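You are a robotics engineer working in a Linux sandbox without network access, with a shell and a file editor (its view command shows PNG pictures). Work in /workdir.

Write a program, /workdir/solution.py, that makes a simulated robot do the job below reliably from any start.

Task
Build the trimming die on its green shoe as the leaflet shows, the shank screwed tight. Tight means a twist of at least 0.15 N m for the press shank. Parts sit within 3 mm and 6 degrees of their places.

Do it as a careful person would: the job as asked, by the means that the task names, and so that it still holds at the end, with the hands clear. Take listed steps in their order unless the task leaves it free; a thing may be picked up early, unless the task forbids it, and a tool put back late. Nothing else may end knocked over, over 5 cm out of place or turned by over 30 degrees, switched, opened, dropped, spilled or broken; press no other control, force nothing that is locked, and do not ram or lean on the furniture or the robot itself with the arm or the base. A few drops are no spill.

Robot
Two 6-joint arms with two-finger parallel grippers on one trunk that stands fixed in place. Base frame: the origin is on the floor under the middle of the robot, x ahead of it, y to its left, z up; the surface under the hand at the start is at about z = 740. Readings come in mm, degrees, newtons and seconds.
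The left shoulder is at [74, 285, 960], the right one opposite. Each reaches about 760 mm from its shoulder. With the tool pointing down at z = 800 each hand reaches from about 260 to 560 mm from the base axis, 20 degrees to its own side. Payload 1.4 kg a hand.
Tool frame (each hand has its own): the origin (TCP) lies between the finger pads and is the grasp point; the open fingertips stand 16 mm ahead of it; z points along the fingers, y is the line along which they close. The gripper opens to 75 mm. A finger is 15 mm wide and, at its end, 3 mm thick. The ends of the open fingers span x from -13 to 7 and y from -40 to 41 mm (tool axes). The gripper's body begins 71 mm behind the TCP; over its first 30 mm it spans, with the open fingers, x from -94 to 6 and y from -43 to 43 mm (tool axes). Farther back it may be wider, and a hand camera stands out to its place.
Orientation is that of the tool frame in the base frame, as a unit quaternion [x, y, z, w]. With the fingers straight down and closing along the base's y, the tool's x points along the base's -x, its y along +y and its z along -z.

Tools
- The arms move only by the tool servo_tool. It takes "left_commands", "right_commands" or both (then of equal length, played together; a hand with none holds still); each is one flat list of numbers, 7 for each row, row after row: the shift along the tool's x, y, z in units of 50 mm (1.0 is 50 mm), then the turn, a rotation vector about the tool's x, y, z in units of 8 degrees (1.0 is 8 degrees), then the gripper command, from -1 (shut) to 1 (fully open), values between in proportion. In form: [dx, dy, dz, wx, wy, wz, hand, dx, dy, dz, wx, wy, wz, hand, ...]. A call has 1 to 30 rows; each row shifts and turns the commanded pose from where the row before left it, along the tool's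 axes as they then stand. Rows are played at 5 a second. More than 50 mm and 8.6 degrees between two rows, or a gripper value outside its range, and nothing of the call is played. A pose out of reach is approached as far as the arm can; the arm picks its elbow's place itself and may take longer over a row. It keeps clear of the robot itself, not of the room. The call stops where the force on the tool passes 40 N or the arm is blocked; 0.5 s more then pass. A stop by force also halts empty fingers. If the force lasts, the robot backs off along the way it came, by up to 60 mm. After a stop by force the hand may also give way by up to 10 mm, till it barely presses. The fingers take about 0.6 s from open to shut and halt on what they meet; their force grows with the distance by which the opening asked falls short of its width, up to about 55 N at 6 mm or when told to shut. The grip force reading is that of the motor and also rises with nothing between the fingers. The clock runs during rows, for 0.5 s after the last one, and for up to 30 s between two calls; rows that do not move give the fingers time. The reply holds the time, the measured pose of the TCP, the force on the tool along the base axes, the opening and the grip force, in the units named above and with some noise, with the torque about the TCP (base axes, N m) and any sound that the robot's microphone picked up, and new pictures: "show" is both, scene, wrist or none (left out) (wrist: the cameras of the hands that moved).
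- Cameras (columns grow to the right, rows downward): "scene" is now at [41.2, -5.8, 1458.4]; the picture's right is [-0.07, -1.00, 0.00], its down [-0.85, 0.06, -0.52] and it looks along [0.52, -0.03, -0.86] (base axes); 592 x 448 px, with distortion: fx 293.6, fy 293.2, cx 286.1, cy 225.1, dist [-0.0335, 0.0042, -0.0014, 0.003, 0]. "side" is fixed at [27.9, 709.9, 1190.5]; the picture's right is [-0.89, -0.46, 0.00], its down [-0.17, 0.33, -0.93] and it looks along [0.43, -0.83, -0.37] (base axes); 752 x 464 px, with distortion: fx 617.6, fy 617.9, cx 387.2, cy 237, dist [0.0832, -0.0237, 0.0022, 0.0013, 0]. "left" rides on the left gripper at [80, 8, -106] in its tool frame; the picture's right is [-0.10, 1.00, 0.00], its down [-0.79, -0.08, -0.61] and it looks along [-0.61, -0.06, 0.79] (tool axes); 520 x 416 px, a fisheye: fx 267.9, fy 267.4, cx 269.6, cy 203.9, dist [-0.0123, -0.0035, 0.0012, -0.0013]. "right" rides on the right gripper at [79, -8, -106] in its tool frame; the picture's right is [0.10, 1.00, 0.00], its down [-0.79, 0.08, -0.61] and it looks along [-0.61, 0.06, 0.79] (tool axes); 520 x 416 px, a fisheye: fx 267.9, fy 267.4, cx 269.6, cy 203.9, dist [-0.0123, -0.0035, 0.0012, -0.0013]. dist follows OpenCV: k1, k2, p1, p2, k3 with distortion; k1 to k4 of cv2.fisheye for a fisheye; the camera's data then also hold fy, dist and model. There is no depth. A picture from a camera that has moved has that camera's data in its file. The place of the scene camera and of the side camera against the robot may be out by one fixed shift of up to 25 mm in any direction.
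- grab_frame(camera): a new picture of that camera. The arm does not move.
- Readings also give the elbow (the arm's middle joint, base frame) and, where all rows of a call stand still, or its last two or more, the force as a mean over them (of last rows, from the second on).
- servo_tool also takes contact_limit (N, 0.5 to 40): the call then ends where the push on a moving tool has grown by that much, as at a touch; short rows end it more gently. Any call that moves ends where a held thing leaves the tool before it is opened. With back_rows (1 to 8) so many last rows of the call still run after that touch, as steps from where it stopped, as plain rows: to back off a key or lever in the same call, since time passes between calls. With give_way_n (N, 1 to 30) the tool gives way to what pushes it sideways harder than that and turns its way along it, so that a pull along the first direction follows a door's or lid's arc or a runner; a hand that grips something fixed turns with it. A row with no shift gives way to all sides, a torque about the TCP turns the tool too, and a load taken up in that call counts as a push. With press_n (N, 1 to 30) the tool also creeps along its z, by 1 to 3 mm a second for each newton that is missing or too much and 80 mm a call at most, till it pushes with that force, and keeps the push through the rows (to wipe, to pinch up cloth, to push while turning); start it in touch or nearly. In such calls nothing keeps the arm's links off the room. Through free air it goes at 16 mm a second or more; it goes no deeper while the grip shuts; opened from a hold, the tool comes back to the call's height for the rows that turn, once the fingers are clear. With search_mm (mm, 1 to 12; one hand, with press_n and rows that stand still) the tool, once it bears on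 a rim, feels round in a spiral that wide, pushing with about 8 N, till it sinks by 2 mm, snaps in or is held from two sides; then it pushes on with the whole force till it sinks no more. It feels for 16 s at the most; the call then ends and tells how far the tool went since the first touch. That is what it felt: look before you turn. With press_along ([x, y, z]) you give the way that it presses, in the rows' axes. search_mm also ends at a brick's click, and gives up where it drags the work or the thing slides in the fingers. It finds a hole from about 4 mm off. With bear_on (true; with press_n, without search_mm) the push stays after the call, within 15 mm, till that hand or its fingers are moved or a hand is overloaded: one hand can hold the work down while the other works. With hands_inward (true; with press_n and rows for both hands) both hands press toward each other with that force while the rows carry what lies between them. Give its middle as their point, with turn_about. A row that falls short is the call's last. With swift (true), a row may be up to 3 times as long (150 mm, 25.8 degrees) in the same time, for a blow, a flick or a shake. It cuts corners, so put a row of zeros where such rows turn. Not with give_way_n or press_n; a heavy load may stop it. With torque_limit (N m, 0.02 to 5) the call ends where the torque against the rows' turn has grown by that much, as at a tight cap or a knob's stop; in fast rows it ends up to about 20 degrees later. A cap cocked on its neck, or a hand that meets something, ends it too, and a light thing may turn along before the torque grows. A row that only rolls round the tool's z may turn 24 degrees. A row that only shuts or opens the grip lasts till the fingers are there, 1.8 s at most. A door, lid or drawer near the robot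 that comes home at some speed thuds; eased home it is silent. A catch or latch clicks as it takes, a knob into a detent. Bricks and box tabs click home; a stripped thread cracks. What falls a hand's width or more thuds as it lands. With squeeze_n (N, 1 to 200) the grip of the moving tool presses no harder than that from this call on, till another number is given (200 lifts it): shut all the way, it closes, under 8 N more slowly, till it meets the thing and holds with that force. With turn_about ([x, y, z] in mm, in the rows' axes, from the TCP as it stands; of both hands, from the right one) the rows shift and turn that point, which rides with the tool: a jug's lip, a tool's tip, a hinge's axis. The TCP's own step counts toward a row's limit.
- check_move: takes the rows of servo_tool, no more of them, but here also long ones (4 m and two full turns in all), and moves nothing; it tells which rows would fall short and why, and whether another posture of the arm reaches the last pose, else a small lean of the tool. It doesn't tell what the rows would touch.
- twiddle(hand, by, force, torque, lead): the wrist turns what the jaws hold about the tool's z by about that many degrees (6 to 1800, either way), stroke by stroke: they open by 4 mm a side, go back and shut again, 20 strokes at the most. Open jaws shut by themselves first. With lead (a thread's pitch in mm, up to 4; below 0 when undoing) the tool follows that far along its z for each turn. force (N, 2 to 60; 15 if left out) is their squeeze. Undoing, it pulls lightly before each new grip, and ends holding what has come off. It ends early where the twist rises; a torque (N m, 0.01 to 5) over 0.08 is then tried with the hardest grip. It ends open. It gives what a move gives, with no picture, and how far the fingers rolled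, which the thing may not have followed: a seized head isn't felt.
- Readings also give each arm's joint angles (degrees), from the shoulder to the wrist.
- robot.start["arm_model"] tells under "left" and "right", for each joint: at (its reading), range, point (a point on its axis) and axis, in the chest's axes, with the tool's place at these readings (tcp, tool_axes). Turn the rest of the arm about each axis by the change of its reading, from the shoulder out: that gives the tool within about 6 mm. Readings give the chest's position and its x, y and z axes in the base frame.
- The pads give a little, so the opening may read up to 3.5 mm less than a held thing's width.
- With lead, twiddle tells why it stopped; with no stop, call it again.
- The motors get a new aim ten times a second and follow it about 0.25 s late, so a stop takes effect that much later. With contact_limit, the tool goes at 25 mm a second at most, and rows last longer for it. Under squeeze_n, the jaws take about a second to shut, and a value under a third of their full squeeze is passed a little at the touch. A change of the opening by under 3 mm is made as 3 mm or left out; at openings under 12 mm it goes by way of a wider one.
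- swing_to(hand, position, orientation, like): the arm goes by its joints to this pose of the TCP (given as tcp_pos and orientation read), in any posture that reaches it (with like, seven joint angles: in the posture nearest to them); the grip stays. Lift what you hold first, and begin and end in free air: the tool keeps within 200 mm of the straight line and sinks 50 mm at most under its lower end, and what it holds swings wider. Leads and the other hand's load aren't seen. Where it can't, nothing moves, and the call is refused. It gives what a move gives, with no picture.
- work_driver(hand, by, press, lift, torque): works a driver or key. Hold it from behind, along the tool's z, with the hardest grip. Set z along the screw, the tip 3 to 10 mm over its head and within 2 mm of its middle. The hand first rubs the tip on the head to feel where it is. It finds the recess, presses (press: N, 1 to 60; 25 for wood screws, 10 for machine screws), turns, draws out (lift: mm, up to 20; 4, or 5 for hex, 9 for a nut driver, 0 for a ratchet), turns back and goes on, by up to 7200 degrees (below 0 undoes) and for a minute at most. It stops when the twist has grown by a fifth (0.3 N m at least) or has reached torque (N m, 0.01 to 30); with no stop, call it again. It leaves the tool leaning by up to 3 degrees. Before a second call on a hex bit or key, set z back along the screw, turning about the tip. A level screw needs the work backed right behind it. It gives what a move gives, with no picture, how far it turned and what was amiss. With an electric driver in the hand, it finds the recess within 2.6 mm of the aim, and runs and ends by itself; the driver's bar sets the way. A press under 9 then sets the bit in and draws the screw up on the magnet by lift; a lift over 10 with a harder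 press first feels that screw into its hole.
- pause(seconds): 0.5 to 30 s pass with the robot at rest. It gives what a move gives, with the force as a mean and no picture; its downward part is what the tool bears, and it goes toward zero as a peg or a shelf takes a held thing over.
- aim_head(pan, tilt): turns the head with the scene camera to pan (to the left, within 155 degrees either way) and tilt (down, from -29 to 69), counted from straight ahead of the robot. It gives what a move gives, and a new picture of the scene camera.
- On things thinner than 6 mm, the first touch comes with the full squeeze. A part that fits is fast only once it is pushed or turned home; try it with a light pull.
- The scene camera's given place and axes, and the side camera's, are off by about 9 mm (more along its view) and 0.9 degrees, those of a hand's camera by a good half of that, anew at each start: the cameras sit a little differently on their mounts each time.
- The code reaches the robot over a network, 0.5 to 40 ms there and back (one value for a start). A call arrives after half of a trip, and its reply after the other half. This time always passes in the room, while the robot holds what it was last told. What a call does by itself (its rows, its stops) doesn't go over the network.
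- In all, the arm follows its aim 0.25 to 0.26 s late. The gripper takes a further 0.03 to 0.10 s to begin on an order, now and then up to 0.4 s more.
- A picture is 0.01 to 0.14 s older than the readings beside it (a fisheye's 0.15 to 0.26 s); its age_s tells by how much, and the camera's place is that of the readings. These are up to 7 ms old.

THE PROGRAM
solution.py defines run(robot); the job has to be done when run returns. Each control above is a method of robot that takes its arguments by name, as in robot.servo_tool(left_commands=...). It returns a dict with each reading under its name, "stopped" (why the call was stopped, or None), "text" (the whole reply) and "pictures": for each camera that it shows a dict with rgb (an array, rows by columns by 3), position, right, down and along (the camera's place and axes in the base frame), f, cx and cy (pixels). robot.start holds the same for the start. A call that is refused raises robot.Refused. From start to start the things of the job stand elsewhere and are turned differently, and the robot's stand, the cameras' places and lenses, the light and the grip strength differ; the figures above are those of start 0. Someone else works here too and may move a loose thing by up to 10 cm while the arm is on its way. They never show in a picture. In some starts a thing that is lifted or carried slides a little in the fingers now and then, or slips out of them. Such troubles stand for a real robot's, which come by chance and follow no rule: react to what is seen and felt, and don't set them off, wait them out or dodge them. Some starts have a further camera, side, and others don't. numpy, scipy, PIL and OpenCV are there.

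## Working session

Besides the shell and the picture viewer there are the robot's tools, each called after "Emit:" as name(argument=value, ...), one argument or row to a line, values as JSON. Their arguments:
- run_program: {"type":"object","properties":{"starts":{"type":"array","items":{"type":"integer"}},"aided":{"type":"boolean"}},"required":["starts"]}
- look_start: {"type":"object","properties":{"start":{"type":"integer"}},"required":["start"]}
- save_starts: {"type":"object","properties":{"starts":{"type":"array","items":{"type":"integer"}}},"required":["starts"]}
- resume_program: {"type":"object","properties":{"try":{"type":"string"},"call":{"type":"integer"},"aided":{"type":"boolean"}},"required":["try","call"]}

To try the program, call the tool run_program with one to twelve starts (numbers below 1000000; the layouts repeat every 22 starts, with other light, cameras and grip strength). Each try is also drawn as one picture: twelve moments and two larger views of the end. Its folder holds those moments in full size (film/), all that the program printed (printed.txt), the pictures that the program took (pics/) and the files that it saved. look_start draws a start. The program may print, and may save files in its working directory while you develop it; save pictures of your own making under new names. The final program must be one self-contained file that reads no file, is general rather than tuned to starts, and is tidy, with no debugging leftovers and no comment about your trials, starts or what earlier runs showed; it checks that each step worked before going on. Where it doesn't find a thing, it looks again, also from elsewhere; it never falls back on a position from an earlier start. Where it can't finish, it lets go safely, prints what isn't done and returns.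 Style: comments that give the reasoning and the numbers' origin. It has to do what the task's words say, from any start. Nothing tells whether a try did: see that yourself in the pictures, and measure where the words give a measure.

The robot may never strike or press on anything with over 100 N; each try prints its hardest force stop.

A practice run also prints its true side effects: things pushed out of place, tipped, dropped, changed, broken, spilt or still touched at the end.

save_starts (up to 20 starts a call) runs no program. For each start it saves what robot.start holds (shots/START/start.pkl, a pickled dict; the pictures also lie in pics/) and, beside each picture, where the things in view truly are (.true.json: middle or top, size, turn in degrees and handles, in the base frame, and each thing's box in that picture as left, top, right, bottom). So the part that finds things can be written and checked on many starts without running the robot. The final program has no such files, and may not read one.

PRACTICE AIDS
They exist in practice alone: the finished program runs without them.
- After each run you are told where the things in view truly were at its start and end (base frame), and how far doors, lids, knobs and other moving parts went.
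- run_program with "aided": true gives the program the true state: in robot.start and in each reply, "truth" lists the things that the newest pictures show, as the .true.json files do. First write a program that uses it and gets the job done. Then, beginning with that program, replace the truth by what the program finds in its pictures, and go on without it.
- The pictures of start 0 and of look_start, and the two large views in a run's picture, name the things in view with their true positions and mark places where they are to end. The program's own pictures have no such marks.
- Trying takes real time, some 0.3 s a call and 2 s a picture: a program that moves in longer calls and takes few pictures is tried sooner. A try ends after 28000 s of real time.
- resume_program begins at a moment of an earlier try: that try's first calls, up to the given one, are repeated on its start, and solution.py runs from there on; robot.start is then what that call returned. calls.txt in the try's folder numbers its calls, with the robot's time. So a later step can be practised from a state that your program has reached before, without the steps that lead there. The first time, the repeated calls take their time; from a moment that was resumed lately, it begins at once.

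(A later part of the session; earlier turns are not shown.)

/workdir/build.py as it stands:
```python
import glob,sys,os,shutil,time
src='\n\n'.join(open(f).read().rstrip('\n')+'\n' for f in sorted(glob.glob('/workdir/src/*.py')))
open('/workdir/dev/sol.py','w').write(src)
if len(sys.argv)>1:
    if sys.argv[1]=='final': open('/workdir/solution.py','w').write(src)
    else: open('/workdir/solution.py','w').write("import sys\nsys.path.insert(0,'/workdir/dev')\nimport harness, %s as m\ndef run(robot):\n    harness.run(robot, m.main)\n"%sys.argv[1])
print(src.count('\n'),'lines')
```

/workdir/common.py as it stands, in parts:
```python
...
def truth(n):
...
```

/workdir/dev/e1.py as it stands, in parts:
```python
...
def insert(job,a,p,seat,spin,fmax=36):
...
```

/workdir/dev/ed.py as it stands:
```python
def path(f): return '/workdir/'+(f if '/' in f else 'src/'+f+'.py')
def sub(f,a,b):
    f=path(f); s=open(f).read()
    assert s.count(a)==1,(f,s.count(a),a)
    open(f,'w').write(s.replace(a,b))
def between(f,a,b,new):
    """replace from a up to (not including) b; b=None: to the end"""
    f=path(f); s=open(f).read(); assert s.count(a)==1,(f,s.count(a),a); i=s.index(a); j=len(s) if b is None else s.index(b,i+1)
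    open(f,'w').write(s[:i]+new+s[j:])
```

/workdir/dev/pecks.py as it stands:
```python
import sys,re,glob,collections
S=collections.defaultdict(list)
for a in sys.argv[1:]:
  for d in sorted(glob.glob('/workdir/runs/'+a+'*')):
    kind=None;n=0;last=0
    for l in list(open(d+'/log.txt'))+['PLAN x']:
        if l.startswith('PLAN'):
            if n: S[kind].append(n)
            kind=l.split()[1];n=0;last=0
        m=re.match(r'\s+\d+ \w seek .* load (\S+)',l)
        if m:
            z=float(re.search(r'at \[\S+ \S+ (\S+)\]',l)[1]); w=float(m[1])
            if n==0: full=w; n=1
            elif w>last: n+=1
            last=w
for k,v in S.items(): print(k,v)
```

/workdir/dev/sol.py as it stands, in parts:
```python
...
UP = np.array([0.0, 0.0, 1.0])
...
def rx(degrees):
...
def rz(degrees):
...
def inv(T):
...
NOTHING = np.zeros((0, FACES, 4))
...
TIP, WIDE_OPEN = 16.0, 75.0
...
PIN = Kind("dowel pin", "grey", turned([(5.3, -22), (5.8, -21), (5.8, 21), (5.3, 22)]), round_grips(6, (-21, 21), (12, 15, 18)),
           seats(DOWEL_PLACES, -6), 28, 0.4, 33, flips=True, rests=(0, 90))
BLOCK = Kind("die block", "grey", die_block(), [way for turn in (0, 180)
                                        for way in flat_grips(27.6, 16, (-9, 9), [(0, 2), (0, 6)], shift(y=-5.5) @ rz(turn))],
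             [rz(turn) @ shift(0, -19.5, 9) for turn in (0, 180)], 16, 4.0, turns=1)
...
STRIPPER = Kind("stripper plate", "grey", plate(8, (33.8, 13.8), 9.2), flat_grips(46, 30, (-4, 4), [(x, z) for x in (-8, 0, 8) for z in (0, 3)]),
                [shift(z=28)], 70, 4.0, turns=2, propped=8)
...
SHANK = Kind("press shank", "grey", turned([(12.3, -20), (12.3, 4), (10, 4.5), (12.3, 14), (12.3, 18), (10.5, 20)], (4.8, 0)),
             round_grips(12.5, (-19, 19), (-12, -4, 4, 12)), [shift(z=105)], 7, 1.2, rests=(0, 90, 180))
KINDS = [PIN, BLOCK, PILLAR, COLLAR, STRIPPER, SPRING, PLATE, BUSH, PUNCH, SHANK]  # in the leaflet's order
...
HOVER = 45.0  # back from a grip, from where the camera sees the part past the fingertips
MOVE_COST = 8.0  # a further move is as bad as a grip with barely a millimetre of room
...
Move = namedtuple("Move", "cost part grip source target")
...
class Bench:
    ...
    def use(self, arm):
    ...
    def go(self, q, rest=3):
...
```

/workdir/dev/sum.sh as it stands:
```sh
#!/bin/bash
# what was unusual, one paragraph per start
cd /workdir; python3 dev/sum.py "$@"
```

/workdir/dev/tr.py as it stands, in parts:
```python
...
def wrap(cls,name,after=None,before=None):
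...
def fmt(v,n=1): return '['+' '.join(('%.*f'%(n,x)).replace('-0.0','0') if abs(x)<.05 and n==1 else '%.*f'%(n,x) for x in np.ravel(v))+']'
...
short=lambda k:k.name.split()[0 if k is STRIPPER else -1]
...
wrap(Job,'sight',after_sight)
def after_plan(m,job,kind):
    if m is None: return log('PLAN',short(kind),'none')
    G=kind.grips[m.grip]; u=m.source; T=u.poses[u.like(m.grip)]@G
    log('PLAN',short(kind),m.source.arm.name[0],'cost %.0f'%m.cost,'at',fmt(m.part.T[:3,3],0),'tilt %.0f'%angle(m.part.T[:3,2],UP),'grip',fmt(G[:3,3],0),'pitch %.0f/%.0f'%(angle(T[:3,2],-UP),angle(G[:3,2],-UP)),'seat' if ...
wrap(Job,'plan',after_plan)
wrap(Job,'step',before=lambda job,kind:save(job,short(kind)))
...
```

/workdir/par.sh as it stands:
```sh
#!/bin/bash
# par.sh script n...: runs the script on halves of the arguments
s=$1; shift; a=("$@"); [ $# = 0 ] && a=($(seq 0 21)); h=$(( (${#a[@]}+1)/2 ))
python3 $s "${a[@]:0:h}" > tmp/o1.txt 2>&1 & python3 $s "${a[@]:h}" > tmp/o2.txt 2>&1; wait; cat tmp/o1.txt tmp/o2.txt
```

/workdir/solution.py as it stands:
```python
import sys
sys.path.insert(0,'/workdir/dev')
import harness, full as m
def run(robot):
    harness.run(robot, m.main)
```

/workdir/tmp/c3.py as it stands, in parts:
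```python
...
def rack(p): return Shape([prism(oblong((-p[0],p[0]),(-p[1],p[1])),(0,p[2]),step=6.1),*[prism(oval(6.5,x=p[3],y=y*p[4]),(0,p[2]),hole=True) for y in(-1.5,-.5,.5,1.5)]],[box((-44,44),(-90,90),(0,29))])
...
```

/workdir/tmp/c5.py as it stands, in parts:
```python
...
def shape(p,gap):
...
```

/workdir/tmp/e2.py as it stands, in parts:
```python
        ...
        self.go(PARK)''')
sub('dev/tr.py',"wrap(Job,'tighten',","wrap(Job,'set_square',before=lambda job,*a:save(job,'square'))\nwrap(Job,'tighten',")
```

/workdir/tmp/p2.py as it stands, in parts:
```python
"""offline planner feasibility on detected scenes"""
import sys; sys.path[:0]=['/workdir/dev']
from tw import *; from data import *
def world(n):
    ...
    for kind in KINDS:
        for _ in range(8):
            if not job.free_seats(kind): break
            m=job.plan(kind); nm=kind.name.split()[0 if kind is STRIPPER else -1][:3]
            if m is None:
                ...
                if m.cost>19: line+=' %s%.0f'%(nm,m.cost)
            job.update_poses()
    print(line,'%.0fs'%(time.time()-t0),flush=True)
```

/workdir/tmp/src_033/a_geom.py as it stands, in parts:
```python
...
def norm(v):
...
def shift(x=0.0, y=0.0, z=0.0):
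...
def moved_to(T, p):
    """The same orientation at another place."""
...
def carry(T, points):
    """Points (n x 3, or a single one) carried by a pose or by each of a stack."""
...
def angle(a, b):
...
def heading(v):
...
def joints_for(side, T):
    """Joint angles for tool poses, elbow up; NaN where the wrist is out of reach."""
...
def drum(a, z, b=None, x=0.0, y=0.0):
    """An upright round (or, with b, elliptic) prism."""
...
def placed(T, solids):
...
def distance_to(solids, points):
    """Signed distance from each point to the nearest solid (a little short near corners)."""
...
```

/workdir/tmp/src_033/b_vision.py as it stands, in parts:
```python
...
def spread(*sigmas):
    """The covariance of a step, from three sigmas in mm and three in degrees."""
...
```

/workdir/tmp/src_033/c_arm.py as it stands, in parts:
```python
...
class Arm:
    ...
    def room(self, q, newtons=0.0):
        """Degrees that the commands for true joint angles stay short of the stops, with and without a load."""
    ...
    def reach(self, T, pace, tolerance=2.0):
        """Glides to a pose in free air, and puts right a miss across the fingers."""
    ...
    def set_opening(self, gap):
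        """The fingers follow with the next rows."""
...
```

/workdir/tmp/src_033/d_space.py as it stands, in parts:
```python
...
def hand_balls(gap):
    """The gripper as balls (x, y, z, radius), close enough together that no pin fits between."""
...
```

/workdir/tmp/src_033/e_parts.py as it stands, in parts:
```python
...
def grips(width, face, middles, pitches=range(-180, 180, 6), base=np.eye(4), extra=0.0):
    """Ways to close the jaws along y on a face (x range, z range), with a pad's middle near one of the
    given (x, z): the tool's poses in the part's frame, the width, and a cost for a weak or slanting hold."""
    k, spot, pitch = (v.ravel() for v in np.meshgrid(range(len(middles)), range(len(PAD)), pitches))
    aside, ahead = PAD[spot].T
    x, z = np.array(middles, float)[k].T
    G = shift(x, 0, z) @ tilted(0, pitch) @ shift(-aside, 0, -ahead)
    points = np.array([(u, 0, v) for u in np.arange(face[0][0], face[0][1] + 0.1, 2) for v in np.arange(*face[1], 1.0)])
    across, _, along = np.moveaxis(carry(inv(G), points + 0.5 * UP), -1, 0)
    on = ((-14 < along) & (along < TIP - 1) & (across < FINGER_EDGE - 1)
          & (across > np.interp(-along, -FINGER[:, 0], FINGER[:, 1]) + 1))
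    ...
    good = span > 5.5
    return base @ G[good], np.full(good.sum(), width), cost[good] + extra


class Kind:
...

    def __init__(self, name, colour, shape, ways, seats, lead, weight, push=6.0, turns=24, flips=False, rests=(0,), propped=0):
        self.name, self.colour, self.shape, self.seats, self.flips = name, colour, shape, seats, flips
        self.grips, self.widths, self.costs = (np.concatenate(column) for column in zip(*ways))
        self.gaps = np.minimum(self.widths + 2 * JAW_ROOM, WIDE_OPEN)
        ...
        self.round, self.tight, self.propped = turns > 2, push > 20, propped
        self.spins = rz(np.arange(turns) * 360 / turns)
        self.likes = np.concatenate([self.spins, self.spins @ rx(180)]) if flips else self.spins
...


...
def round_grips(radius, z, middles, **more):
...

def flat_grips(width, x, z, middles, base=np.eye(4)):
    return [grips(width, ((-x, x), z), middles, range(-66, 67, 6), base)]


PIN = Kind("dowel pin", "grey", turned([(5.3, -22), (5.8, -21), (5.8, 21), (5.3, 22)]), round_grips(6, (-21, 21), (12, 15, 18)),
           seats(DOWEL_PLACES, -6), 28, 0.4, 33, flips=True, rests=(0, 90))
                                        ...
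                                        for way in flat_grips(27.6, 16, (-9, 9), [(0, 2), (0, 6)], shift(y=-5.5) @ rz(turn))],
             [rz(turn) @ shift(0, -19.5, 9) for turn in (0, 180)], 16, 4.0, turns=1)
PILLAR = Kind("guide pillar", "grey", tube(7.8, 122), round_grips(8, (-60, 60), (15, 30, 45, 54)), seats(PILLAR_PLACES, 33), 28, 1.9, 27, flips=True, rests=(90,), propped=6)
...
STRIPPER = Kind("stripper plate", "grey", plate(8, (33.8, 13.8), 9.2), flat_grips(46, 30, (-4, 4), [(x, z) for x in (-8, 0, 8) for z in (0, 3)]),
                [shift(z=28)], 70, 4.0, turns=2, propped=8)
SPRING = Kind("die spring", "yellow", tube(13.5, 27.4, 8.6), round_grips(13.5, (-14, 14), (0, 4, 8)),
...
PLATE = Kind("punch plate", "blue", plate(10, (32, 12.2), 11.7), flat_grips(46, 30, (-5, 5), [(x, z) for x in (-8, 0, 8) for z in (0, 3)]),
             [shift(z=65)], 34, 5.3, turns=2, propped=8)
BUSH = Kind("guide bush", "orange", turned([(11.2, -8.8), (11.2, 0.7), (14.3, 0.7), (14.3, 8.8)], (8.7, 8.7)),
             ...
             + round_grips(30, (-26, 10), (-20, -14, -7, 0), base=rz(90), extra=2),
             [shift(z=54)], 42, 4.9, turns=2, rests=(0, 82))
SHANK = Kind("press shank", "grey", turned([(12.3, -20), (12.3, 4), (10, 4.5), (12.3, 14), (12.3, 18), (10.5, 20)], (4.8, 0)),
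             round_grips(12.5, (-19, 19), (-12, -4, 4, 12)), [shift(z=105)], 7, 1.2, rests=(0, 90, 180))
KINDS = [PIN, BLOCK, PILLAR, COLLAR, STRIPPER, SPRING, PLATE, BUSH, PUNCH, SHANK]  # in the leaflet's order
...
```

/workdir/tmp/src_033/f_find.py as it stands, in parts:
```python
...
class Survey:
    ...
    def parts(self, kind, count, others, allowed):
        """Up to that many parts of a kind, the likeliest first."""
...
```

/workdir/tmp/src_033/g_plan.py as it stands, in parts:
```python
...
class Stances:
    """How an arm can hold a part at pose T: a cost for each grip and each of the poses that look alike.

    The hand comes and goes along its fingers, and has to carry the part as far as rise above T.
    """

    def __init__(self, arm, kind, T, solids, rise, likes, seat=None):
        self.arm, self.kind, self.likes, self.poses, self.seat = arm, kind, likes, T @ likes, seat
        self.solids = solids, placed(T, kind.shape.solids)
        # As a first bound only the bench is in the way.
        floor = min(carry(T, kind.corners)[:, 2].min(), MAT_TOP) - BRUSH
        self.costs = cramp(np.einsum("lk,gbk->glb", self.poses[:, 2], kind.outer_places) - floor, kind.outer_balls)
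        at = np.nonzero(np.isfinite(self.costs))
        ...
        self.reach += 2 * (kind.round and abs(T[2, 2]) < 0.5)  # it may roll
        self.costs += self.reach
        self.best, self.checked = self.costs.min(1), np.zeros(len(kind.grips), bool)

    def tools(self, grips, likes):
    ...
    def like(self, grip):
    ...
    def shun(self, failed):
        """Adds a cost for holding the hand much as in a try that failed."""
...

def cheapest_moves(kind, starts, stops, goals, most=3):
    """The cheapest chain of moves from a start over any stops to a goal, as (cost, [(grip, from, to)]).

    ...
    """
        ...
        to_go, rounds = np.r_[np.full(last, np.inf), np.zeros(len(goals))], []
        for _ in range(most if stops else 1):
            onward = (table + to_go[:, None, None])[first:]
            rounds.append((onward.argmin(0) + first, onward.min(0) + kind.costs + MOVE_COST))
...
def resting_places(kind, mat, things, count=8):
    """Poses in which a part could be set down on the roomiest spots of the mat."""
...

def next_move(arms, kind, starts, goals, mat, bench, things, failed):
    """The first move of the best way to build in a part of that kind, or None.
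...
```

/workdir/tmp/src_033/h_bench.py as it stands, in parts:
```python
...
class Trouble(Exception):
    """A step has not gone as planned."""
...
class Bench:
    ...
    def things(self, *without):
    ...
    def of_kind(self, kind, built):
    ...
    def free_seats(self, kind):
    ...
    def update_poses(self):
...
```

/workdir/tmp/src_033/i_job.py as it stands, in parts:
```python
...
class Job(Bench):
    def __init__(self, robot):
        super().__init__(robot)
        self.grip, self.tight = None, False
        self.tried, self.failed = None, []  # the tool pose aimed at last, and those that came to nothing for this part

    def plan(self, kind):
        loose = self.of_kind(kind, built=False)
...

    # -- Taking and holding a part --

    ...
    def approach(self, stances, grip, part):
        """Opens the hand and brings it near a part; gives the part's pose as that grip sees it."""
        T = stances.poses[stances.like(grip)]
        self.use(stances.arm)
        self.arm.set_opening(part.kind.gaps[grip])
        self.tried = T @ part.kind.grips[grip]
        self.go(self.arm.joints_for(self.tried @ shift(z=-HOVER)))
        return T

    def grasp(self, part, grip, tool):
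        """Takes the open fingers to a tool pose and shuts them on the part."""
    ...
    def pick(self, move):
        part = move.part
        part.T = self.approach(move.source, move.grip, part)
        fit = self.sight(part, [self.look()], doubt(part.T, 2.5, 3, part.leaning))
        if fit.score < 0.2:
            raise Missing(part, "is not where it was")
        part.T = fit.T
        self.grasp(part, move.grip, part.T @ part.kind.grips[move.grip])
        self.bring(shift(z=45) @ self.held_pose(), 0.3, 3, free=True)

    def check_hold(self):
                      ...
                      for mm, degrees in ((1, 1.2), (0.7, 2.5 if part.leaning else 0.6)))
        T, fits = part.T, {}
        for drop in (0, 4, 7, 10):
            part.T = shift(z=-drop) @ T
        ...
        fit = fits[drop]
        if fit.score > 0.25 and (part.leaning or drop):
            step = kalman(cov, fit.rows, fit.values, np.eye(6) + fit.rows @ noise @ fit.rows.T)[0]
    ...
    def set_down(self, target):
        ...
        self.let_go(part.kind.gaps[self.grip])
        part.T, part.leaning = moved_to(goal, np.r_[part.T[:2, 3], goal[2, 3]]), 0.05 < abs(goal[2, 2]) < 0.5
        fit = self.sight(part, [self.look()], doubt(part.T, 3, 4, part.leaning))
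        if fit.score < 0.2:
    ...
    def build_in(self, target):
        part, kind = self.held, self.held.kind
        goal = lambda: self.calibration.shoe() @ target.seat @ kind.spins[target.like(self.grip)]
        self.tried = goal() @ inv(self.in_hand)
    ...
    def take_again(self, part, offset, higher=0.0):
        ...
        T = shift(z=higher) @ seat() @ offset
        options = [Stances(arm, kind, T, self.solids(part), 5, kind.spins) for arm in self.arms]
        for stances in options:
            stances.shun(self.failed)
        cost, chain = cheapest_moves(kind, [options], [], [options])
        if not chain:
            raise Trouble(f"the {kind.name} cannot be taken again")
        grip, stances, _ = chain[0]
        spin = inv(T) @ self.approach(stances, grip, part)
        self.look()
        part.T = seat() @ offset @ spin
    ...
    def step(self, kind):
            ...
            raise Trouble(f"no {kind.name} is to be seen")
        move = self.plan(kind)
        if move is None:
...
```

```bash
cd /workdir && cat > tmp/e3.py <<'E'
import sys; sys.path.insert(0,'/workdir/dev')
from ed import *
sub('e_parts','''the tool's poses in the part's frame, the width, and a cost for a weak or slanting hold."""''','''the tool's poses in the part's frame, the width, a cost for a weak or slanting hold,
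    and how far the fingers reach down the face."""''')
sub('e_parts','''cost[good] + extra
''','''cost[good] + extra, TIP - np.where(on, along, TIP).min(1)[good]
''')
sub('e_parts','''    def __init__(self, name, colour, shape, ways, seats, lead, weight, push=6.0, turns=24, flips=False, rests=(0,), propped=0):''','''    def __init__(self, name, colour, shape, ways, seats, lead, weight, push=6.0, turns=24, flips=False, rests=(0,), propped=0, leans=()):''')
sub('e_parts','self.grips, self.widths, self.costs = ','self.grips, self.widths, self.costs, self.depths = ')
sub('e_parts','''        self.spins = rz(''','''        self.leans = np.r_[0, leans, np.negative(leans)]  # degrees about its x axis that its guides allow
        self.spins = rz(''')
sub('e_parts','''def flat_grips(''','''def end_grips(length, radius):
    return [grips(length, ((-radius, radius),) * 2, [(0, 0), (0, radius / 2)], [0], rx(90), extra=1)]


def flat_grips(''')
sub('e_parts','round_grips(6, (-21, 21), (12, 15, 18)),','round_grips(6, (-21, 21), (12, 15, 18)) + end_grips(44, 4),')
sub('e_parts','(-12, -4, 4, 12)), [shift(z=105)]','(-12, -4, 4, 12)) + end_grips(40, 8), [shift(z=105)]')
sub('e_parts','16, 4.0, turns=1)','16, 4.0, turns=1, leans=(2.5, 4.5))')
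sub('e_parts','70, 4.0, turns=2, propped=8)','70, 4.0, turns=2, propped=8, leans=(4, 8))')
sub('e_parts','34, 5.3, turns=2, propped=8)','34, 5.3, turns=2, propped=8, leans=(4, 8, 12))')
sub('e_parts','rests=(0, 82))','rests=(0, 82), leans=(4, 7, 10))')
sub('g_plan','''    The hand comes and goes along its fingers, and has to carry the part as far as rise above T.
    """

    def __init__(self, arm, kind, T, solids, rise, likes, seat=None):
        self.arm, self.kind, self.likes, self.poses, self.seat = arm, kind, likes, T @ likes, seat
''','''    The hand comes and goes along its fingers, and has to carry the part as far as rise above T.
    At the end of its reach it may take or leave a flat part with one of the leans.
    """

    def __init__(self, arm, kind, T, solids, rise, spins, leans=(0,), seat=None):
        self.spins, self.leans = np.repeat(spins, len(leans), 0), np.tile(leans, len(spins))
        self.arm, self.kind, self.T, self.seat, self.likes = arm, kind, T, seat, self.spins @ rx(self.leans)
        self.poses = T @ self.likes
''')
sub('g_plan','''        self.costs += self.reach
        self.best, self.checked''','''        self.reach += (self.leans / 3) ** 2
        if seat is None:  # a lean takes one finger up the part's side
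            depths = kind.depths[:, None] - np.outer(kind.widths * abs(kind.grips[:, 1, 1]), np.radians(abs(self.leans)) / 2)
            self.reach += np.where(self.leans, np.maximum(9 - depths, 0) ** 2, 0)
        self.costs += self.reach
        self.best, self.checked''')
sub('g_plan','def cheapest_moves(kind, starts, stops, goals, most=3):','def cheapest_moves(kind, starts, stops, goals, direct=True, most=3):')
sub('g_plan','''        for _ in range(most if stops else 1):
''','''        for left in range(most if stops else 1, 0, -1):
            if left == 1 and not direct:
                to_go[last:] = np.inf
''')
between('g_plan','def next_move(',None,'''def best_hold(kind, options):
    """The cost, grip and Stances of the best way to hold a part where it is."""
    cost, chain = cheapest_moves(kind, [options], [], [options])
    return (cost, *chain[0][:2]) if chain else (np.inf, None, None)


def next_move(arms, kind, starts, rests, goals, solids, failed, direct):
    """The first move of the best way to build in a part of that kind, or None.

    starts has each loose part with the solids around it, rests the poses in which it may be set
    down, and goals each free seat with its pose in the room.
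    """
    def place(T, around, *how):
        options = [Stances(arm, kind, T, around, *how) for arm in arms]
        for stances in options:
            stances.shun([tool for tool in failed if norm((tool - T)[:3, 3]) < 150])
        return options

    sources = [place(part.T, around, 30, kind.likes, kind.leans) for part, around in starts]
    # A part may be let go 2 mm above its seat.
    targets = [place(shift(z=2) @ T, solids, kind.lead + 10, kind.spins, kind.leans, seat) for seat, T in goals]
    cost, chain = cheapest_moves(kind, sources, [], targets, direct)
    if cost > 2 * MOVE_COST + 6:  # no chain of two moves costs less
        # Only a part that can fall over has to be stood up, and only for that may it lean at a stop.
        stops = [place(T, solids, 30, kind.likes, kind.leans if len(kind.rests) > 1 and T[2, 2] > 0.5 else (0,)) for T in rests]
        cost, chain = cheapest_moves(kind, sources, stops, targets, direct)
    if not chain:
        return None
    part = next(part for (part, _), source in zip(starts, sources) if chain[0][1] in source)
    return Move(cost, part, *chain[0])
''')
between('i_job','    def plan(self, kind):','    # -- Taking and holding','''    # -- Choosing the next move --

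    def plan(self, parts, ignored=(), away_from=None):
        """The next move for one of some like parts. If a spot is given, it only takes the part away from there."""
        kind, gone = parts[0].kind, [*ignored, *(parts if len(parts) == 1 else ())]
        goals = [(seat, self.calibration.shoe() @ seat) for seat in self.free_seats(kind)]
        barred = NOTHING if away_from is None else [drum(100, (0, 800), None, *away_from[:2])]
        return next_move(self.arms, kind, [(part, self.solids(part, *ignored)) for part in parts],
                         resting_places(kind, self.mat, np.r_[self.things(*gone), barred]), goals,
                         self.solids(*gone), self.failed, away_from is None)

    def make_room(self, part, away_from=None):
        """A move for the neighbour that keeps the hand from a part, such as a pillar in the rack."""
        near = sorted((other for other in self.parts if other.seat is None and other is not part),
                      key=lambda other: norm((other.T - part.T)[:2, 3]) - 2 * carry(other.T, other.kind.corners)[:, 2].max())[:4]
        for count, other in enumerate(near, 1):
            if self.plan([part], near[:count], away_from):
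                return self.plan([other], away_from=part.T[:3, 3])

    def fetch_early(self):
        """A move for a part that the hand will no longer get at once the die has grown beside it."""
        shoe, bare = self.calibration.shoe(), self.solids(*self.parts)
        for part in self.parts:
            if part.seat is None and part.kind not in (PIN, BLOCK) and norm((part.T - shoe)[:2, 3]) < 220:
                die = [placed(shoe @ seat, kind.shape.solids) for kind in KINDS[:KINDS.index(part.kind)] for seat in kind.seats]
                now, later = (best_hold(part.kind, [Stances(arm, part.kind, part.T, solids, 30, part.kind.likes) for arm in self.arms])[0]
                              for solids in (bare, np.concatenate([bare, *die])))
                if later > now + 12:
                    move = self.plan([part], away_from=part.T[:3, 3]) or self.make_room(part, part.T[:3, 3])
                    if move:
                        return move

    def choose(self, kind):
        loose = self.of_kind(kind, built=False)
        return kind is PIN and self.fetch_early() or self.plan(loose) or next(filter(None, map(self.make_room, loose)), None)

''')
sub('i_job','move = self.plan(kind)','move = self.choose(kind)')
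sub('i_job','''        """Opens the hand and brings it near a part; gives the part's pose as that grip sees it."""
        T = stances.poses[stances.like(grip)]
        self.use(stances.arm)
        self.arm.set_opening(part.kind.gaps[grip])
        self.tried = T @ part.kind.grips[grip]
        self.go(self.arm.joints_for(self.tried @ shift(z=-HOVER)))
        return T
''','''        """Opens the hand and brings it near a part; gives the turn after which the part looks as that grip expects."""
        self.use(stances.arm)
        self.arm.set_opening(part.kind.gaps[grip])
        self.tried = stances.tools(grip, stances.like(grip))
        self.go(self.arm.joints_for(self.tried @ shift(z=-HOVER)))
        return stances.likes[stances.like(grip)]
''')
sub('i_job','''        part.T = self.approach(move.source, move.grip, part)
''','''        like = self.approach(move.source, move.grip, part)
''')
sub('i_job','''        part.T = fit.T
        self.grasp(part, move.grip, part.T @ part.kind.grips[move.grip])
''','''        part.T = fit.T @ like
        self.grasp(part, move.grip, part.T @ part.kind.grips[move.grip])
        self.skew = move.source.leans[move.source.like(move.grip)]
''')
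sub('i_job','''        self.grip, self.tight = None, False
''','''        self.grip, self.skew, self.tight = None, 0.0, False  # skew is the lean with which the held part was taken
''')
sub('i_job','''        T, fits = part.T, {}
''','''        cov = cov + spread(0, 0, 0, 0.6 * self.skew, 0, 0)  # a thin plate may not have been squared by the jaws
        T, fits = part.T, {}
''')
sub('i_job','(part.leaning or drop)','(part.leaning or drop or self.skew)')
sub('i_job','''        part.T, part.leaning = moved_to(goal, np.r_[part.T[:2, 3], goal[2, 3]]), 0.05 < abs(goal[2, 2]) < 0.5
''','''        rest = target.T @ target.spins[target.like(self.grip)]
        part.T, part.leaning = moved_to(rest, np.r_[part.T[:2, 3], rest[2, 3]]), 0.05 < abs(rest[2, 2]) < 0.5
''')
sub('i_job','target.seat @ kind.spins[target.like(self.grip)]','target.seat @ target.likes[target.like(self.grip)]')
sub('i_job','''        cost, chain = cheapest_moves(kind, [options], [], [options])
        if not chain:
            raise Trouble(f"the {kind.name} cannot be taken again")
        grip, stances, _ = chain[0]
        spin = inv(T) @ self.approach(stances, grip, part)
''','''        _, grip, stances = best_hold(kind, options)
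        if stances is None:
            raise Trouble(f"the {kind.name} cannot be taken again")
        spin = self.approach(stances, grip, part)
''')
sub('i_job','self.solids(part), 5, kind.spins) for arm','self.solids(part), 5, kind.spins, kind.leans) for arm')
sub('dev/tr.py',"def after_plan(m,job,kind):\n    if m is None: return log('PLAN',short(kind),'none')\n","def after_plan(m,job,kind):\n    if m is None: return log('PLAN',short(kind),'none')\n    kind=m.part.kind\n")
sub('dev/tr.py',"wrap(Job,'plan',after_plan)","wrap(Job,'choose',after_plan)")
sub('dev/tr.py',"fmt(m.target.poses[0][:3,3],0))","fmt(m.target.poses[0][:3,3],0),'lean',u.leans[u.like(m.grip)],m.target.leans[m.target.like(m.grip)])")
between('tmp/p2.py',"            m=job.plan(kind)","            job.update_poses()","""            m=job.choose(kind); k=m.part.kind if m else kind; nm=k.name.split()[0 if k is STRIPPER else -1][:3]
            if m is None:
                p=job.of_kind(kind,False)[0]; line+=' !!%s%s t%.0f'%(nm,p.T[:3,3].round().astype(int).tolist(),angle(p.T[:3,2],UP)); p.seat=job.free_seats(kind)[0]; job.update_poses(); continue
            le=[u.leans[u.like(m.grip)] for u in (m.source,m.target)]; le='L%d/%d'%tuple(le) if any(le) else ''
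            if k.widths[m.grip]>35 and k.round: le+='E'
            if m.target.seat is None: m.part.T=m.target.T@m.target.spins[m.target.like(m.grip)]; line+=' %s>%.0f%s'%(nm,m.cost,le)
            else:
                m.part.seat=m.target.seat
                if m.cost>19 or le: line+=' %s%.0f%s'%(nm,m.cost,le)
""")
sub('tmp/p2.py','range(8)','range(12)')
E
python3 tmp/e3.py; python3 build.py full; ./par.sh tmp/p2.py
```

```text
2124 lines
 0 pun>62 pun>44L0/7 19s
 1 str15L-4/0 sha>28E 10s
 2 pil>28 blo16L0/-4 str22L0/8 pla37L12/-8 !!sha[700, -329, 754] t90 11s
 3 pil>28 pin>43 pin22 bus>35 21s
 4 blo>21 9s
 5 col21 spr>20 pun>56 pun>43L0/7 21s
 6 blo15L0/-4 bus>33 17s
 7 6s
 8 5s
 9 blo13L0/-2 blo>21 str16L0/4 7s
10 pin>27 9s
11 7s
12 5s
13 sha>29 12s
14 blo16L-2/-2 8s
15 pin>27 blo>21 sha>28E 14s
16 bus>27 pil>28 blo>28 blo17L0/-4 str>35 str23L0/-8 pla41L12/8 16s
17 pin>40E pin20 pla14L4/0 sha>29 11s
18 pin>38 pin20 8s
19 blo14L-2/2 pla16L0/4 bus>35 16s
20 pil>28 pin>39 pin20 13s
21 pin>40 pin20 spr>21 11s
```

```bash
cd /workdir && python3 - <<'E'
import sys; sys.path.insert(0,'/workdir/dev')
from ed import *
sub('g_plan','self.reach += (self.leans / 3) ** 2','self.reach += (self.leans / 4) ** 2 + 3 * (self.leans != 0)')
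E
python3 build.py full; cat > tmp/p4.py <<'E'
import sys; sys.path[:0]=['/workdir/tmp']
from p2 import *
job=world(2)
for k in KINDS[:-1]:
    for p,s in zip(job.of_kind(k,False),k.seats): p.seat=s
job.update_poses(); p=job.of_kind(SHANK,False)[0]; print(p.T.round(2), carry(inv(job.mat),p.T[:3,3]), heading(job.mat[:3,0]))
print([t for t in truth(2) if 'shank' in t['name']])
a=job.arms[1]; s=Stances(a,SHANK,p.T,job.solids(p),30,SHANK.likes); g,l=np.nonzero(np.isfinite(s.costs)); T=s.tools(g,l)
out=[]
for gi,li,t in zip(g,l,T):
    b=hand_balls(SHANK.gaps[gi]); d=distance_to(job.solids(p),carry(t,b[:,:3]))-b[:,3]; d2=distance_to(p.solids(),carry(t,b[:,:3]))-b[:,3]
    out.append((min(d.min(),d2.min()).round(1),SHANK.widths[gi],angle(t[:3,2],-UP).round(),b[d.argmin()].round(),s.reach[gi,li].round(1)))
out.sort(key=lambda o:-o[0]); print(len(out))
for o in out[:4]+[o for o in out if o[1]>30][:3]: print(*o)
E
python3 tmp/p4.py
```

```text
2124 lines
[[   0.99    0.08    0.07  699.92]
 [   0.07    0.01   -1.   -329.1 ]
 [  -0.08    1.      0.    754.15]
 [   0.      0.      0.      1.  ]] [ 163.76 -379.41    2.44] 0.149400354590791
[]
8
-4.2 25.0 26.0 [-26.  23. -15.   4.] 6.5
-4.7 25.0 26.0 [-26.  23. -15.   4.] 5.2
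-4.8 25.0 25.0 [-35.  24. -23.   6.] 5.6
-4.8 25.0 25.0 [-35.  24. -23.   6.] 6.3
```

Emit:
run_program(
  starts=[0,5,2,16,3,20],
  aided=true,
)

```text
start 0: the program ran to its end; ended at 1349 s after 700 calls; force stops 0; side effects: none; picture: runs/034_start0/film.png
truly, at the start (base frame, mm): die shoe middle [521.0, -49.0, 768.0], turned 103.0 degrees; dowel pin middle [428.0, -220.0, 774.0], turned 47.0 degrees; dowel pin middle [395.0, -249.0, 774.0], turned 66.0 degrees; dowel pin middle [412.0, -405.0, 774.0], turned -108.0 degrees; dowel pin middle [664.0, -276.0, 762.0], turned -28.0 degrees; die block middle [328.0, 163.0, 755.0], turned 101.0 degrees; guide pillar middle [596.0, -235.0, 819.0], turned -90.0 degrees; stop collar middle [356.0, -216.0, 764.0], turned 90.0 degrees; die spring middle [472.0, -395.0, 766.0], turned 113.0 degrees; guide bush middle [356.0, -335.0, 761.0], turned 171.0 degrees; die block middle [400.0, 170.0, 761.0], turned -90.0 degrees; guide pillar middle [596.0, -335.0, 819.0], turned -90.0 degrees; stop collar middle [339.0, -273.0, 752.0], turned 60.0 degrees; die spring middle [656.0, -353.0, 754.0], turned -126.0 degrees; guide bush middle [340.0, -143.0, 749.0], turned -45.0 degrees; stripper plate middle [485.0, 240.0, 764.0], turned -90.0 degrees
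truly, at the end (base frame, mm): die shoe middle [521.0, -49.0, 768.0], turned 103.0 degrees; dowel pin middle [554.0, -81.0, 778.0], turned 105.0 degrees; dowel pin middle [506.0, -92.0, 778.0], turned 127.0 degrees; dowel pin middle [488.0, -18.0, 778.0], turned 95.0 degrees; dowel pin middle [537.0, -7.0, 778.0], turned -24.0 degrees; die block middle [541.0, -45.0, 793.0], turned 103.0 degrees; guide pillar middle [503.0, 25.0, 817.0], turned -54.0 degrees; stop collar middle [538.0, -123.0, 796.0], turned 64.0 degrees; die spring middle [538.0, -123.0, 830.0], turned 165.0 degrees; guide bush middle [538.0, -123.0, 854.0], turned -104.0 degrees; die block middle [502.0, -53.0, 793.0], turned -77.0 degrees; guide pillar middle [538.0, -123.0, 817.0], turned -54.0 degrees; stop collar middle [504.0, 25.0, 796.0], turned 69.0 degrees; die spring middle [504.0, 25.0, 830.0], turned -92.0 degrees; guide bush middle [503.0, 24.0, 855.0], turned -76.0 degrees; stripper plate middle [521.0, -49.0, 812.0], turned -77.0 degrees
done
calls 700 clock 1348.5 cpu 75 MB 351

start 5: the program ran to its end; ended at 1585 s after 782 calls; force stops 0; side effects: none; picture: runs/034_start5/film.png
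truly, at the start (base frame, mm): die shoe middle [530.0, 130.0, 768.0], turned -90.0 degrees; dowel pin middle [329.0, 23.0, 762.0], turned 12.0 degrees; dowel pin middle [689.0, -156.0, 762.0], turned -100.0 degrees; dowel pin middle [529.0, -255.0, 774.0], turned -77.0 degrees; dowel pin middle [497.0, -119.0, 774.0], turned 90.0 degrees; die block middle [366.0, 360.0, 761.0], turned 41.0 degrees; guide pillar middle [596.0, -85.0, 819.0], turned -90.0 degrees; stop collar middle [329.0, -258.0, 753.0], turned -90.0 degrees; die spring middle [511.0, -310.0, 754.0], turned 80.0 degrees; guide bush middle [432.0, -264.0, 761.0], turned -15.0 degrees; die block middle [403.0, 224.0, 761.0], turned 140.0 degrees; guide pillar middle [596.0, -185.0, 819.0], turned -90.0 degrees; stop collar middle [447.0, -202.0, 764.0], turned -76.0 degrees; die spring middle [651.0, -194.0, 754.0], turned 121.0 degrees; guide bush middle [343.0, -87.0, 750.0], turned 73.0 degrees; stripper plate middle [485.0, 390.0, 764.0], turned -90.0 degrees
truly, at the end (base frame, mm): die shoe middle [531.0, 130.0, 768.0], turned -90.0 degrees; dowel pin middle [505.0, 168.0, 778.0], turned 57.0 degrees; dowel pin middle [556.0, 92.0, 780.0], turned -110.0 degrees; dowel pin middle [506.0, 92.0, 778.0], turned -46.0 degrees; dowel pin middle [556.0, 168.0, 778.0], turned 129.0 degrees; die block middle [511.0, 130.0, 793.0], turned -90.0 degrees; guide pillar middle [530.0, 206.0, 817.0], turned -38.0 degrees; stop collar middle [531.0, 206.0, 796.0], turned -136.0 degrees; die spring middle [531.0, 54.0, 830.0], turned 91.0 degrees; guide bush middle [530.0, 54.0, 854.0], turned -43.0 degrees; die block middle [550.0, 130.0, 793.0], turned 90.0 degrees; guide pillar middle [531.0, 54.0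, 817.0], turned -56.0 degrees; stop collar middle [530.0, 54.0, 796.0], turned -62.0 degrees; die spring middle [531.0, 206.0, 830.0], turned -97.0 degrees; guide bush middle [530.0, 206.0, 854.0], turned -45.0 degrees; stripper plate middle [530.0, 130.0, 812.0], turned 90.0 degrees
done
calls 782 clock 1585.4 cpu 104 MB 450

start 2: the program ran to its end; ended at 632 s after 340 calls; force stops 1, the hardest at 43 N; side effects: none; picture: runs/034_start2/film.png
truly, at the start (base frame, mm): die shoe middle [576.0, 51.0, 768.0], turned -90.0 degrees; dowel pin middle [720.0, -214.0, 762.0], turned 162.0 degrees; dowel pin middle [477.0, -239.0, 774.0], turned -179.0 degrees; dowel pin middle [503.0, -328.0, 774.0], turned -106.0 degrees; dowel pin middle [445.0, -342.0, 774.0], turned -66.0 degrees; die block middle [461.0, 477.0, 757.0], turned 118.0 degrees; guide pillar middle [644.0, -164.0, 819.0], turned -90.0 degrees; stop collar middle [483.0, 159.0, 764.0], turned -6.0 degrees; die spring middle [365.0, -6.0, 753.0], turned 93.0 degrees; guide bush middle [362.0, -90.0, 749.0], turned 5.0 degrees; die block middle [429.0, 288.0, 761.0], turned 168.0 degrees; guide pillar middle [645.0, -264.0, 819.0], turned -90.0 degrees; stop collar middle [383.0, -182.0, 753.0], turned -87.0 degrees; die spring middle [439.0, -70.0, 766.0], turned -127.0 degrees; guide bush middle [407.0, -295.0, 761.0], turned -150.0 degrees; stripper plate middle [530.0, 310.0, 764.0], turned -90.0 degrees
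truly, at the end (base frame, mm): die shoe middle [576.0, 51.0, 768.0], turned -90.0 degrees; dowel pin middle [601.0, 89.0, 778.0], turned -157.0 degrees; dowel pin middle [552.0, 13.0, 779.0], turned -115.0 degrees; dowel pin middle [602.0, 13.0, 778.0], turned -94.0 degrees; dowel pin middle [551.0, 88.0, 778.0], turned -80.0 degrees; die block middle [557.0, 50.0, 793.0], turned -91.0 degrees; guide pillar middle [487.0, -283.0, 760.0], turned 165.0 degrees; stop collar middle [483.0, 159.0, 764.0], turned -6.0 degrees; die spring middle [365.0, -6.0, 753.0], turned 93.0 degrees; guide bush middle [362.0, -90.0, 749.0], turned 5.0 degrees; die block middle [429.0, 288.0, 761.0], turned 168.0 degrees; guide pillar middle [645.0, -264.0, 819.0], turned -90.0 degrees; stop collar middle [383.0, -182.0, 753.0], turned -87.0 degrees; die spring middle [439.0, -70.0, 766.0], turned -127.0 degrees; guide bush middle [407.0, -295.0, 761.0], turned -150.0 degrees; stripper plate middle [530.0, 310.0, 764.0], turned -90.0 degrees
GAVE UP the die block is out of reach
calls 340 clock 632.4 cpu 50 MB 348

start 16: the program ran to its end; ended at 596 s after 317 calls; force stops 0; side effects: die half0 is still touched; picture: runs/034_start16/film.png
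truly, at the start (base frame, mm): die shoe middle [580.0, -70.0, 768.0], turned -90.0 degrees; dowel pin middle [382.0, -396.0, 762.0], turned 145.0 degrees; dowel pin middle [370.0, -279.0, 762.0], turned 166.0 degrees; dowel pin middle [739.0, -363.0, 762.0], turned -96.0 degrees; dowel pin middle [481.0, -214.0, 774.0], turned 147.0 degrees; die block middle [450.0, 260.0, 761.0], turned -90.0 degrees; guide pillar middle [646.0, -285.0, 819.0], turned -90.0 degrees; stop collar middle [431.0, -324.0, 764.0], turned -114.0 degrees; die spring middle [418.0, -142.0, 766.0], turned -177.0 degrees; guide bush middle [663.0, -101.0, 761.0], turned 179.0 degrees; die block middle [415.0, 32.0, 761.0], turned -169.0 degrees; guide pillar middle [646.0, -385.0, 819.0], turned -90.0 degrees; stop collar middle [413.0, -435.0, 764.0], turned -150.0 degrees; die spring middle [699.0, -320.0, 754.0], turned 145.0 degrees; guide bush middle [503.0, -410.0, 761.0], turned 106.0 degrees; stripper plate middle [535.0, 190.0, 764.0], turned -90.0 degrees
truly, at the end (base frame, mm): die shoe middle [580.0, -70.0, 768.0], turned -90.0 degrees; dowel pin middle [605.0, -108.0, 778.0], turned -135.0 degrees; dowel pin middle [555.0, -108.0, 778.0], turned 168.0 degrees; dowel pin middle [605.0, -32.0, 778.0], turned -69.0 degrees; dowel pin middle [555.0, -32.0, 779.0], turned -179.0 degrees; die block middle [597.0, -85.0, 810.0], turned 88.0 degrees; guide pillar middle [646.0, -285.0, 819.0], turned -90.0 degrees; stop collar middle [431.0, -324.0, 764.0], turned -114.0 degrees; die spring middle [418.0, -142.0, 766.0], turned -177.0 degrees; guide bush middle [434.0, -206.0, 761.0], turned -128.0 degrees; die block middle [561.0, -70.0, 793.0], turned -89.0 degrees; guide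 pillar middle [510.0, -253.0, 760.0], turned 165.0 degrees; stop collar middle [413.0, -435.0, 764.0], turned -150.0 degrees; die spring middle [699.0, -320.0, 754.0], turned 145.0 degrees; guide bush middle [503.0, -410.0, 761.0], turned 106.0 degrees; stripper plate middle [535.0, 190.0, 764.0], turned -90.0 degrees
  r = _umath_linalg.det(a, signature=signature)
.py", line 172, in _raise_linalgerror_svd_nonconvergence
    raise LinAlgError("SVD did not converge")
numpy.linalg.LinAlgError: SVD did not converge

calls 317 clock 596.0 cpu 49 MB 542

start 3: the program ran to its end; ended at 1909 s after 966 calls; force stops 0; side effects: none; picture: runs/034_start3/film.png
truly, at the start (base frame, mm): die shoe middle [530.0, 130.0, 768.0], turned -90.0 degrees; dowel pin middle [612.0, 71.0, 774.0], turned -167.0 degrees; dowel pin middle [649.0, -216.0, 746.0], turned 91.0 degrees; dowel pin middle [338.0, -96.0, 762.0], turned 58.0 degrees; dowel pin middle [453.0, -10.0, 774.0], turned 164.0 degrees; die block middle [350.0, 532.0, 760.0], turned -84.0 degrees; guide pillar middle [596.0, -85.0, 819.0], turned -90.0 degrees; stop collar middle [325.0, -145.0, 752.0], turned -79.0 degrees; die spring middle [431.0, 64.0, 766.0], turned 140.0 degrees; guide bush middle [386.0, -320.0, 749.0], turned -58.0 degrees; die block middle [401.0, 219.0, 761.0], turned 93.0 degrees; guide pillar middle [596.0, -185.0, 819.0], turned -90.0 degrees; stop collar middle [337.0, 86.0, 752.0], turned 49.0 degrees; die spring middle [407.0, -74.0, 766.0], turned 49.0 degrees; guide bush middle [650.0, -121.0, 749.0], turned -159.0 degrees; stripper plate middle [485.0, 390.0, 764.0], turned -90.0 degrees
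truly, at the end (base frame, mm): die shoe middle [530.0, 130.0, 768.0], turned -90.0 degrees; dowel pin middle [555.0, 168.0, 778.0], turned -158.0 degrees; dowel pin middle [555.0, 92.0, 779.0], turned 16.0 degrees; dowel pin middle [505.0, 168.0, 778.0], turned 99.0 degrees; dowel pin middle [505.0, 92.0, 778.0], turned 174.0 degrees; die block middle [510.0, 130.0, 793.0], turned -89.0 degrees; guide pillar middle [529.0, 54.0, 817.0], turned -57.0 degrees; stop collar middle [530.0, 206.0, 796.0], turned -173.0 degrees; die spring middle [530.0, 206.0, 830.0], turned -126.0 degrees; guide bush middle [530.0, 206.0, 854.0], turned 135.0 degrees; die block middle [549.0, 130.0, 793.0], turned 90.0 degrees; guide pillar middle [530.0, 206.0, 817.0], turned -90.0 degrees; stop collar middle [529.0, 54.0, 796.0], turned 65.0 degrees; die spring middle [530.0, 55.0, 830.0], turned -165.0 degrees; guide bush middle [529.0, 55.0, 855.0], turned -132.0 degrees; stripper plate middle [530.0, 130.0, 812.0], turned 90.0 degrees
done
calls 966 clock 1909.4 cpu 123 MB 452

start 20: the program ran to its end; ended at 1313 s after 644 calls; force stops 0; side effects: none; picture: runs/034_start20/film.png
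truly, at the start (base frame, mm): die shoe middle [481.0, 39.0, 768.0], turned -90.0 degrees; dowel pin middle [544.0, -112.0, 774.0], turned -128.0 degrees; dowel pin middle [598.0, -297.0, 746.0], turned 91.0 degrees; dowel pin middle [276.0, -68.0, 762.0], turned -46.0 degrees; dowel pin middle [336.0, -124.0, 774.0], turned 51.0 degrees; die block middle [363.0, 380.0, 761.0], turned -81.0 degrees; guide pillar middle [547.0, -176.0, 819.0], turned -90.0 degrees; stop collar middle [333.0, 80.0, 764.0], turned 54.0 degrees; die spring middle [262.0, -207.0, 754.0], turned 145.0 degrees; guide bush middle [569.0, -373.0, 750.0], turned 127.0 degrees; die block middle [344.0, 180.0, 761.0], turned 162.0 degrees; guide pillar middle [547.0, -276.0, 819.0], turned -90.0 degrees; stop collar middle [430.0, -139.0, 764.0], turned 33.0 degrees; die spring middle [638.0, -327.0, 754.0], turned -25.0 degrees; guide bush middle [477.0, -413.0, 749.0], turned 107.0 degrees; stripper plate middle [436.0, 299.0, 764.0], turned -90.0 degrees
truly, at the end (base frame, mm): die shoe middle [481.0, 39.0, 768.0], turned -90.0 degrees; dowel pin middle [506.0, 1.0, 778.0], turned -91.0 degrees; dowel pin middle [506.0, 77.0, 778.0], turned 58.0 degrees; dowel pin middle [456.0, 77.0, 778.0], turned -5.0 degrees; dowel pin middle [456.0, 1.0, 778.0], turned 79.0 degrees; die block middle [461.0, 39.0, 793.0], turned -91.0 degrees; guide pillar middle [480.0, -37.0, 817.0], turned -67.0 degrees; stop collar middle [482.0, 115.0, 796.0], turned -112.0 degrees; die spring middle [482.0, 115.0, 830.0], turned -146.0 degrees; guide bush middle [481.0, 115.0, 854.0], turned -170.0 degrees; die block middle [501.0, 39.0, 793.0], turned 90.0 degrees; guide pillar middle [481.0, 115.0,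 817.0], turned -25.0 degrees; stop collar middle [480.0, -37.0, 796.0], turned 34.0 degrees; die spring middle [481.0, -38.0, 830.0], turned 16.0 degrees; guide bush middle [480.0, -37.0, 855.0], turned 107.0 degrees; stripper plate middle [481.0, 39.0, 812.0], turned -91.0 degrees
done
calls 644 clock 1313.4 cpu 55 MB 351
```

```bash
cd /workdir; dev/sum.sh 034; python3 dev/pecks.py 034; python3 dev/notes.py 034 | cut -c1-300; tail -25 runs/034_start16/printed.txt | grep -E "File|Error" | cut -c1-130
```

```text
# 0 pin(r p1) 1.7e-1.7 !push home | collar(r p18) 1.5e-1.5 | bush(r p41) !458 guide bush is not where it was | bush(l p24) 1.5e-0.5 | punch(l t83 p5 to) | punch(l t83 p35 to) | shank(r t89 p47) sq-pl(1.2 -0.3 -2.7°) sq-pl(-0.1 0.9 -0.2°) sq-pu(-0.1 0.7 -1.2°)
# 16 bush(r p37 to) | pillar(r p66 to) | block(l p18 to) | block(r p54) !slide 2.8     raise LinAlgError("SVD did not converge") numpy.linalg.LinAlgError: SVD did not converge
# 2 pin(r p36) 1.7e-0.7 !push home !124 force on tool passed its limit at 43 N  | pin(l p25) !slide 10.0 | pillar(r p66 to) | block(l t8 p29) PLAN block none !340 die block is out of reach PLAN block none !340 die block is out of reach PLAN block none !340 die block is out of reach PLAN block none !340 die block is out of reach PLAN block none !340 die block is out of reach PLAN block none !340 die block is out of reach PLAN block none !340 die block is out of reach PLAN block none !340 die block is out of reach PLAN block none !GAVE UP die block is out of reach
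# 20 pillar(r p66 to) | pin(r t91 p23 to) | shank(r t88 p34) sq-pl(0.5 0 -2.4°) sq-pl(0.1 0.0 -0.1°) sq-pu(-0.5 0.3 -1.0°)
# 3 pin(l p37) !slide 10.0 | pillar(r p66 to) | pin(r t90 p30 to) | pin(r t89 p31) !236 arm was blocked | pin(l p36) 2.6e0.4 !push home !301 arm was blocked | spring(l p30) !514 die spring is not where it was | spring(l p30) !554 held thing left tool | bush(l t179 p54 to) !655 guide bush is not between fingers | bush(r t179 p41 to) !674 guide bush is not between fingers | bush(r t179 p41 to) !691 guide bush is not between fingers | bush(r t179 p53 to) !708 guide bush is not between fingers | bush(r t179 p49 to) | bush(r t89 p16) !756 arm was blocked !770 guide bush did not stay where it was set down | bush(l t65 p54) 9.0e-1.0 !push home 4.9e-0.9 !push home | shank(r t88 p5) sq-pl(-0.3 -0.3 -1.3°) sq-pl(0.1 0.4 -0.2°) sq-pu(0.5 0 -1.9°)
# 5 pin(l p42) !slide 10.0 | pin(r p55) 5.7e0.3 !push home 1.9e0.1 | collar(r t89 p29) | spring(r p36 to) | bush(l p20) !522 held thing left tool | bush(l t178 p53 to) !543 guide bush is not between fingers | bush(r t179 p53 to) !561 guide bush is not between fingers | bush(l t179 p49 to) | bush(l t89 p5) 2.6e-0.6 !push home | punch(l t81 p10 to) | punch(l t83 p35 to) | shank(l t90 p33) sq-pl(0.2 0.2 -1.7°) sq-pl(0.6 0.8 0.1°) sq-pu(0.1 0.8 -0.6°)
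pin [1, 1, 1, 3, 1, 1, 1, 1, 1, 1, 1, 12, 2, 1, 1, 1, 1, 5, 2, 1, 1, 2, 2, 1, 1, 6, 1]
block [1, 1, 1, 9, 1, 1, 1, 1, 1, 1, 1]
pillar [2, 1, 1, 1, 1, 1, 1, 1]
collar [1, 1, 1, 1, 1, 1, 1, 1]
stripper [1, 1, 1, 1]
spring [1, 1, 1, 1, 1, 1, 1, 1]
plate [1, 1, 1, 1]
bush [1, 1, 1, 1, 1, 1, 1, 1, 1]
punch [1, 1, 1, 2]
shank [3, 1, 1, 1]
034_start2 123 stops so far: 1, the hardest at 43 N | 123 stopped in row 5 (left hand): the force on the tool passed its limit a | 124 stops so far: 1, the hardest at 43 N | 125 stops so far: 1, the hardest at 43 N | 126 stops so far: 1, the hardest at 43 N | 127 stops so far: 1, the hardest at 43 N
034_start3 235 stops so far: 1 | 235 stopped in row 4 (right hand): the arm was blocked; the commanded pose | 236 stops so far: 1 | 237 stops so far: 1 | 238 stops so far: 1 | 239 stops so far: 1 | 240 stops so far: 1 | 241 stops so far: 1 | 243 stops so far: 1 | 244 stops so far: 1 | 245 stops so f
034_start5 521 stopped in row 5 (left hand): the held thing left the tool; the comman
    raise LinAlgError("SVD did not converge")
numpy.linalg.LinAlgError: SVD did not converge
```

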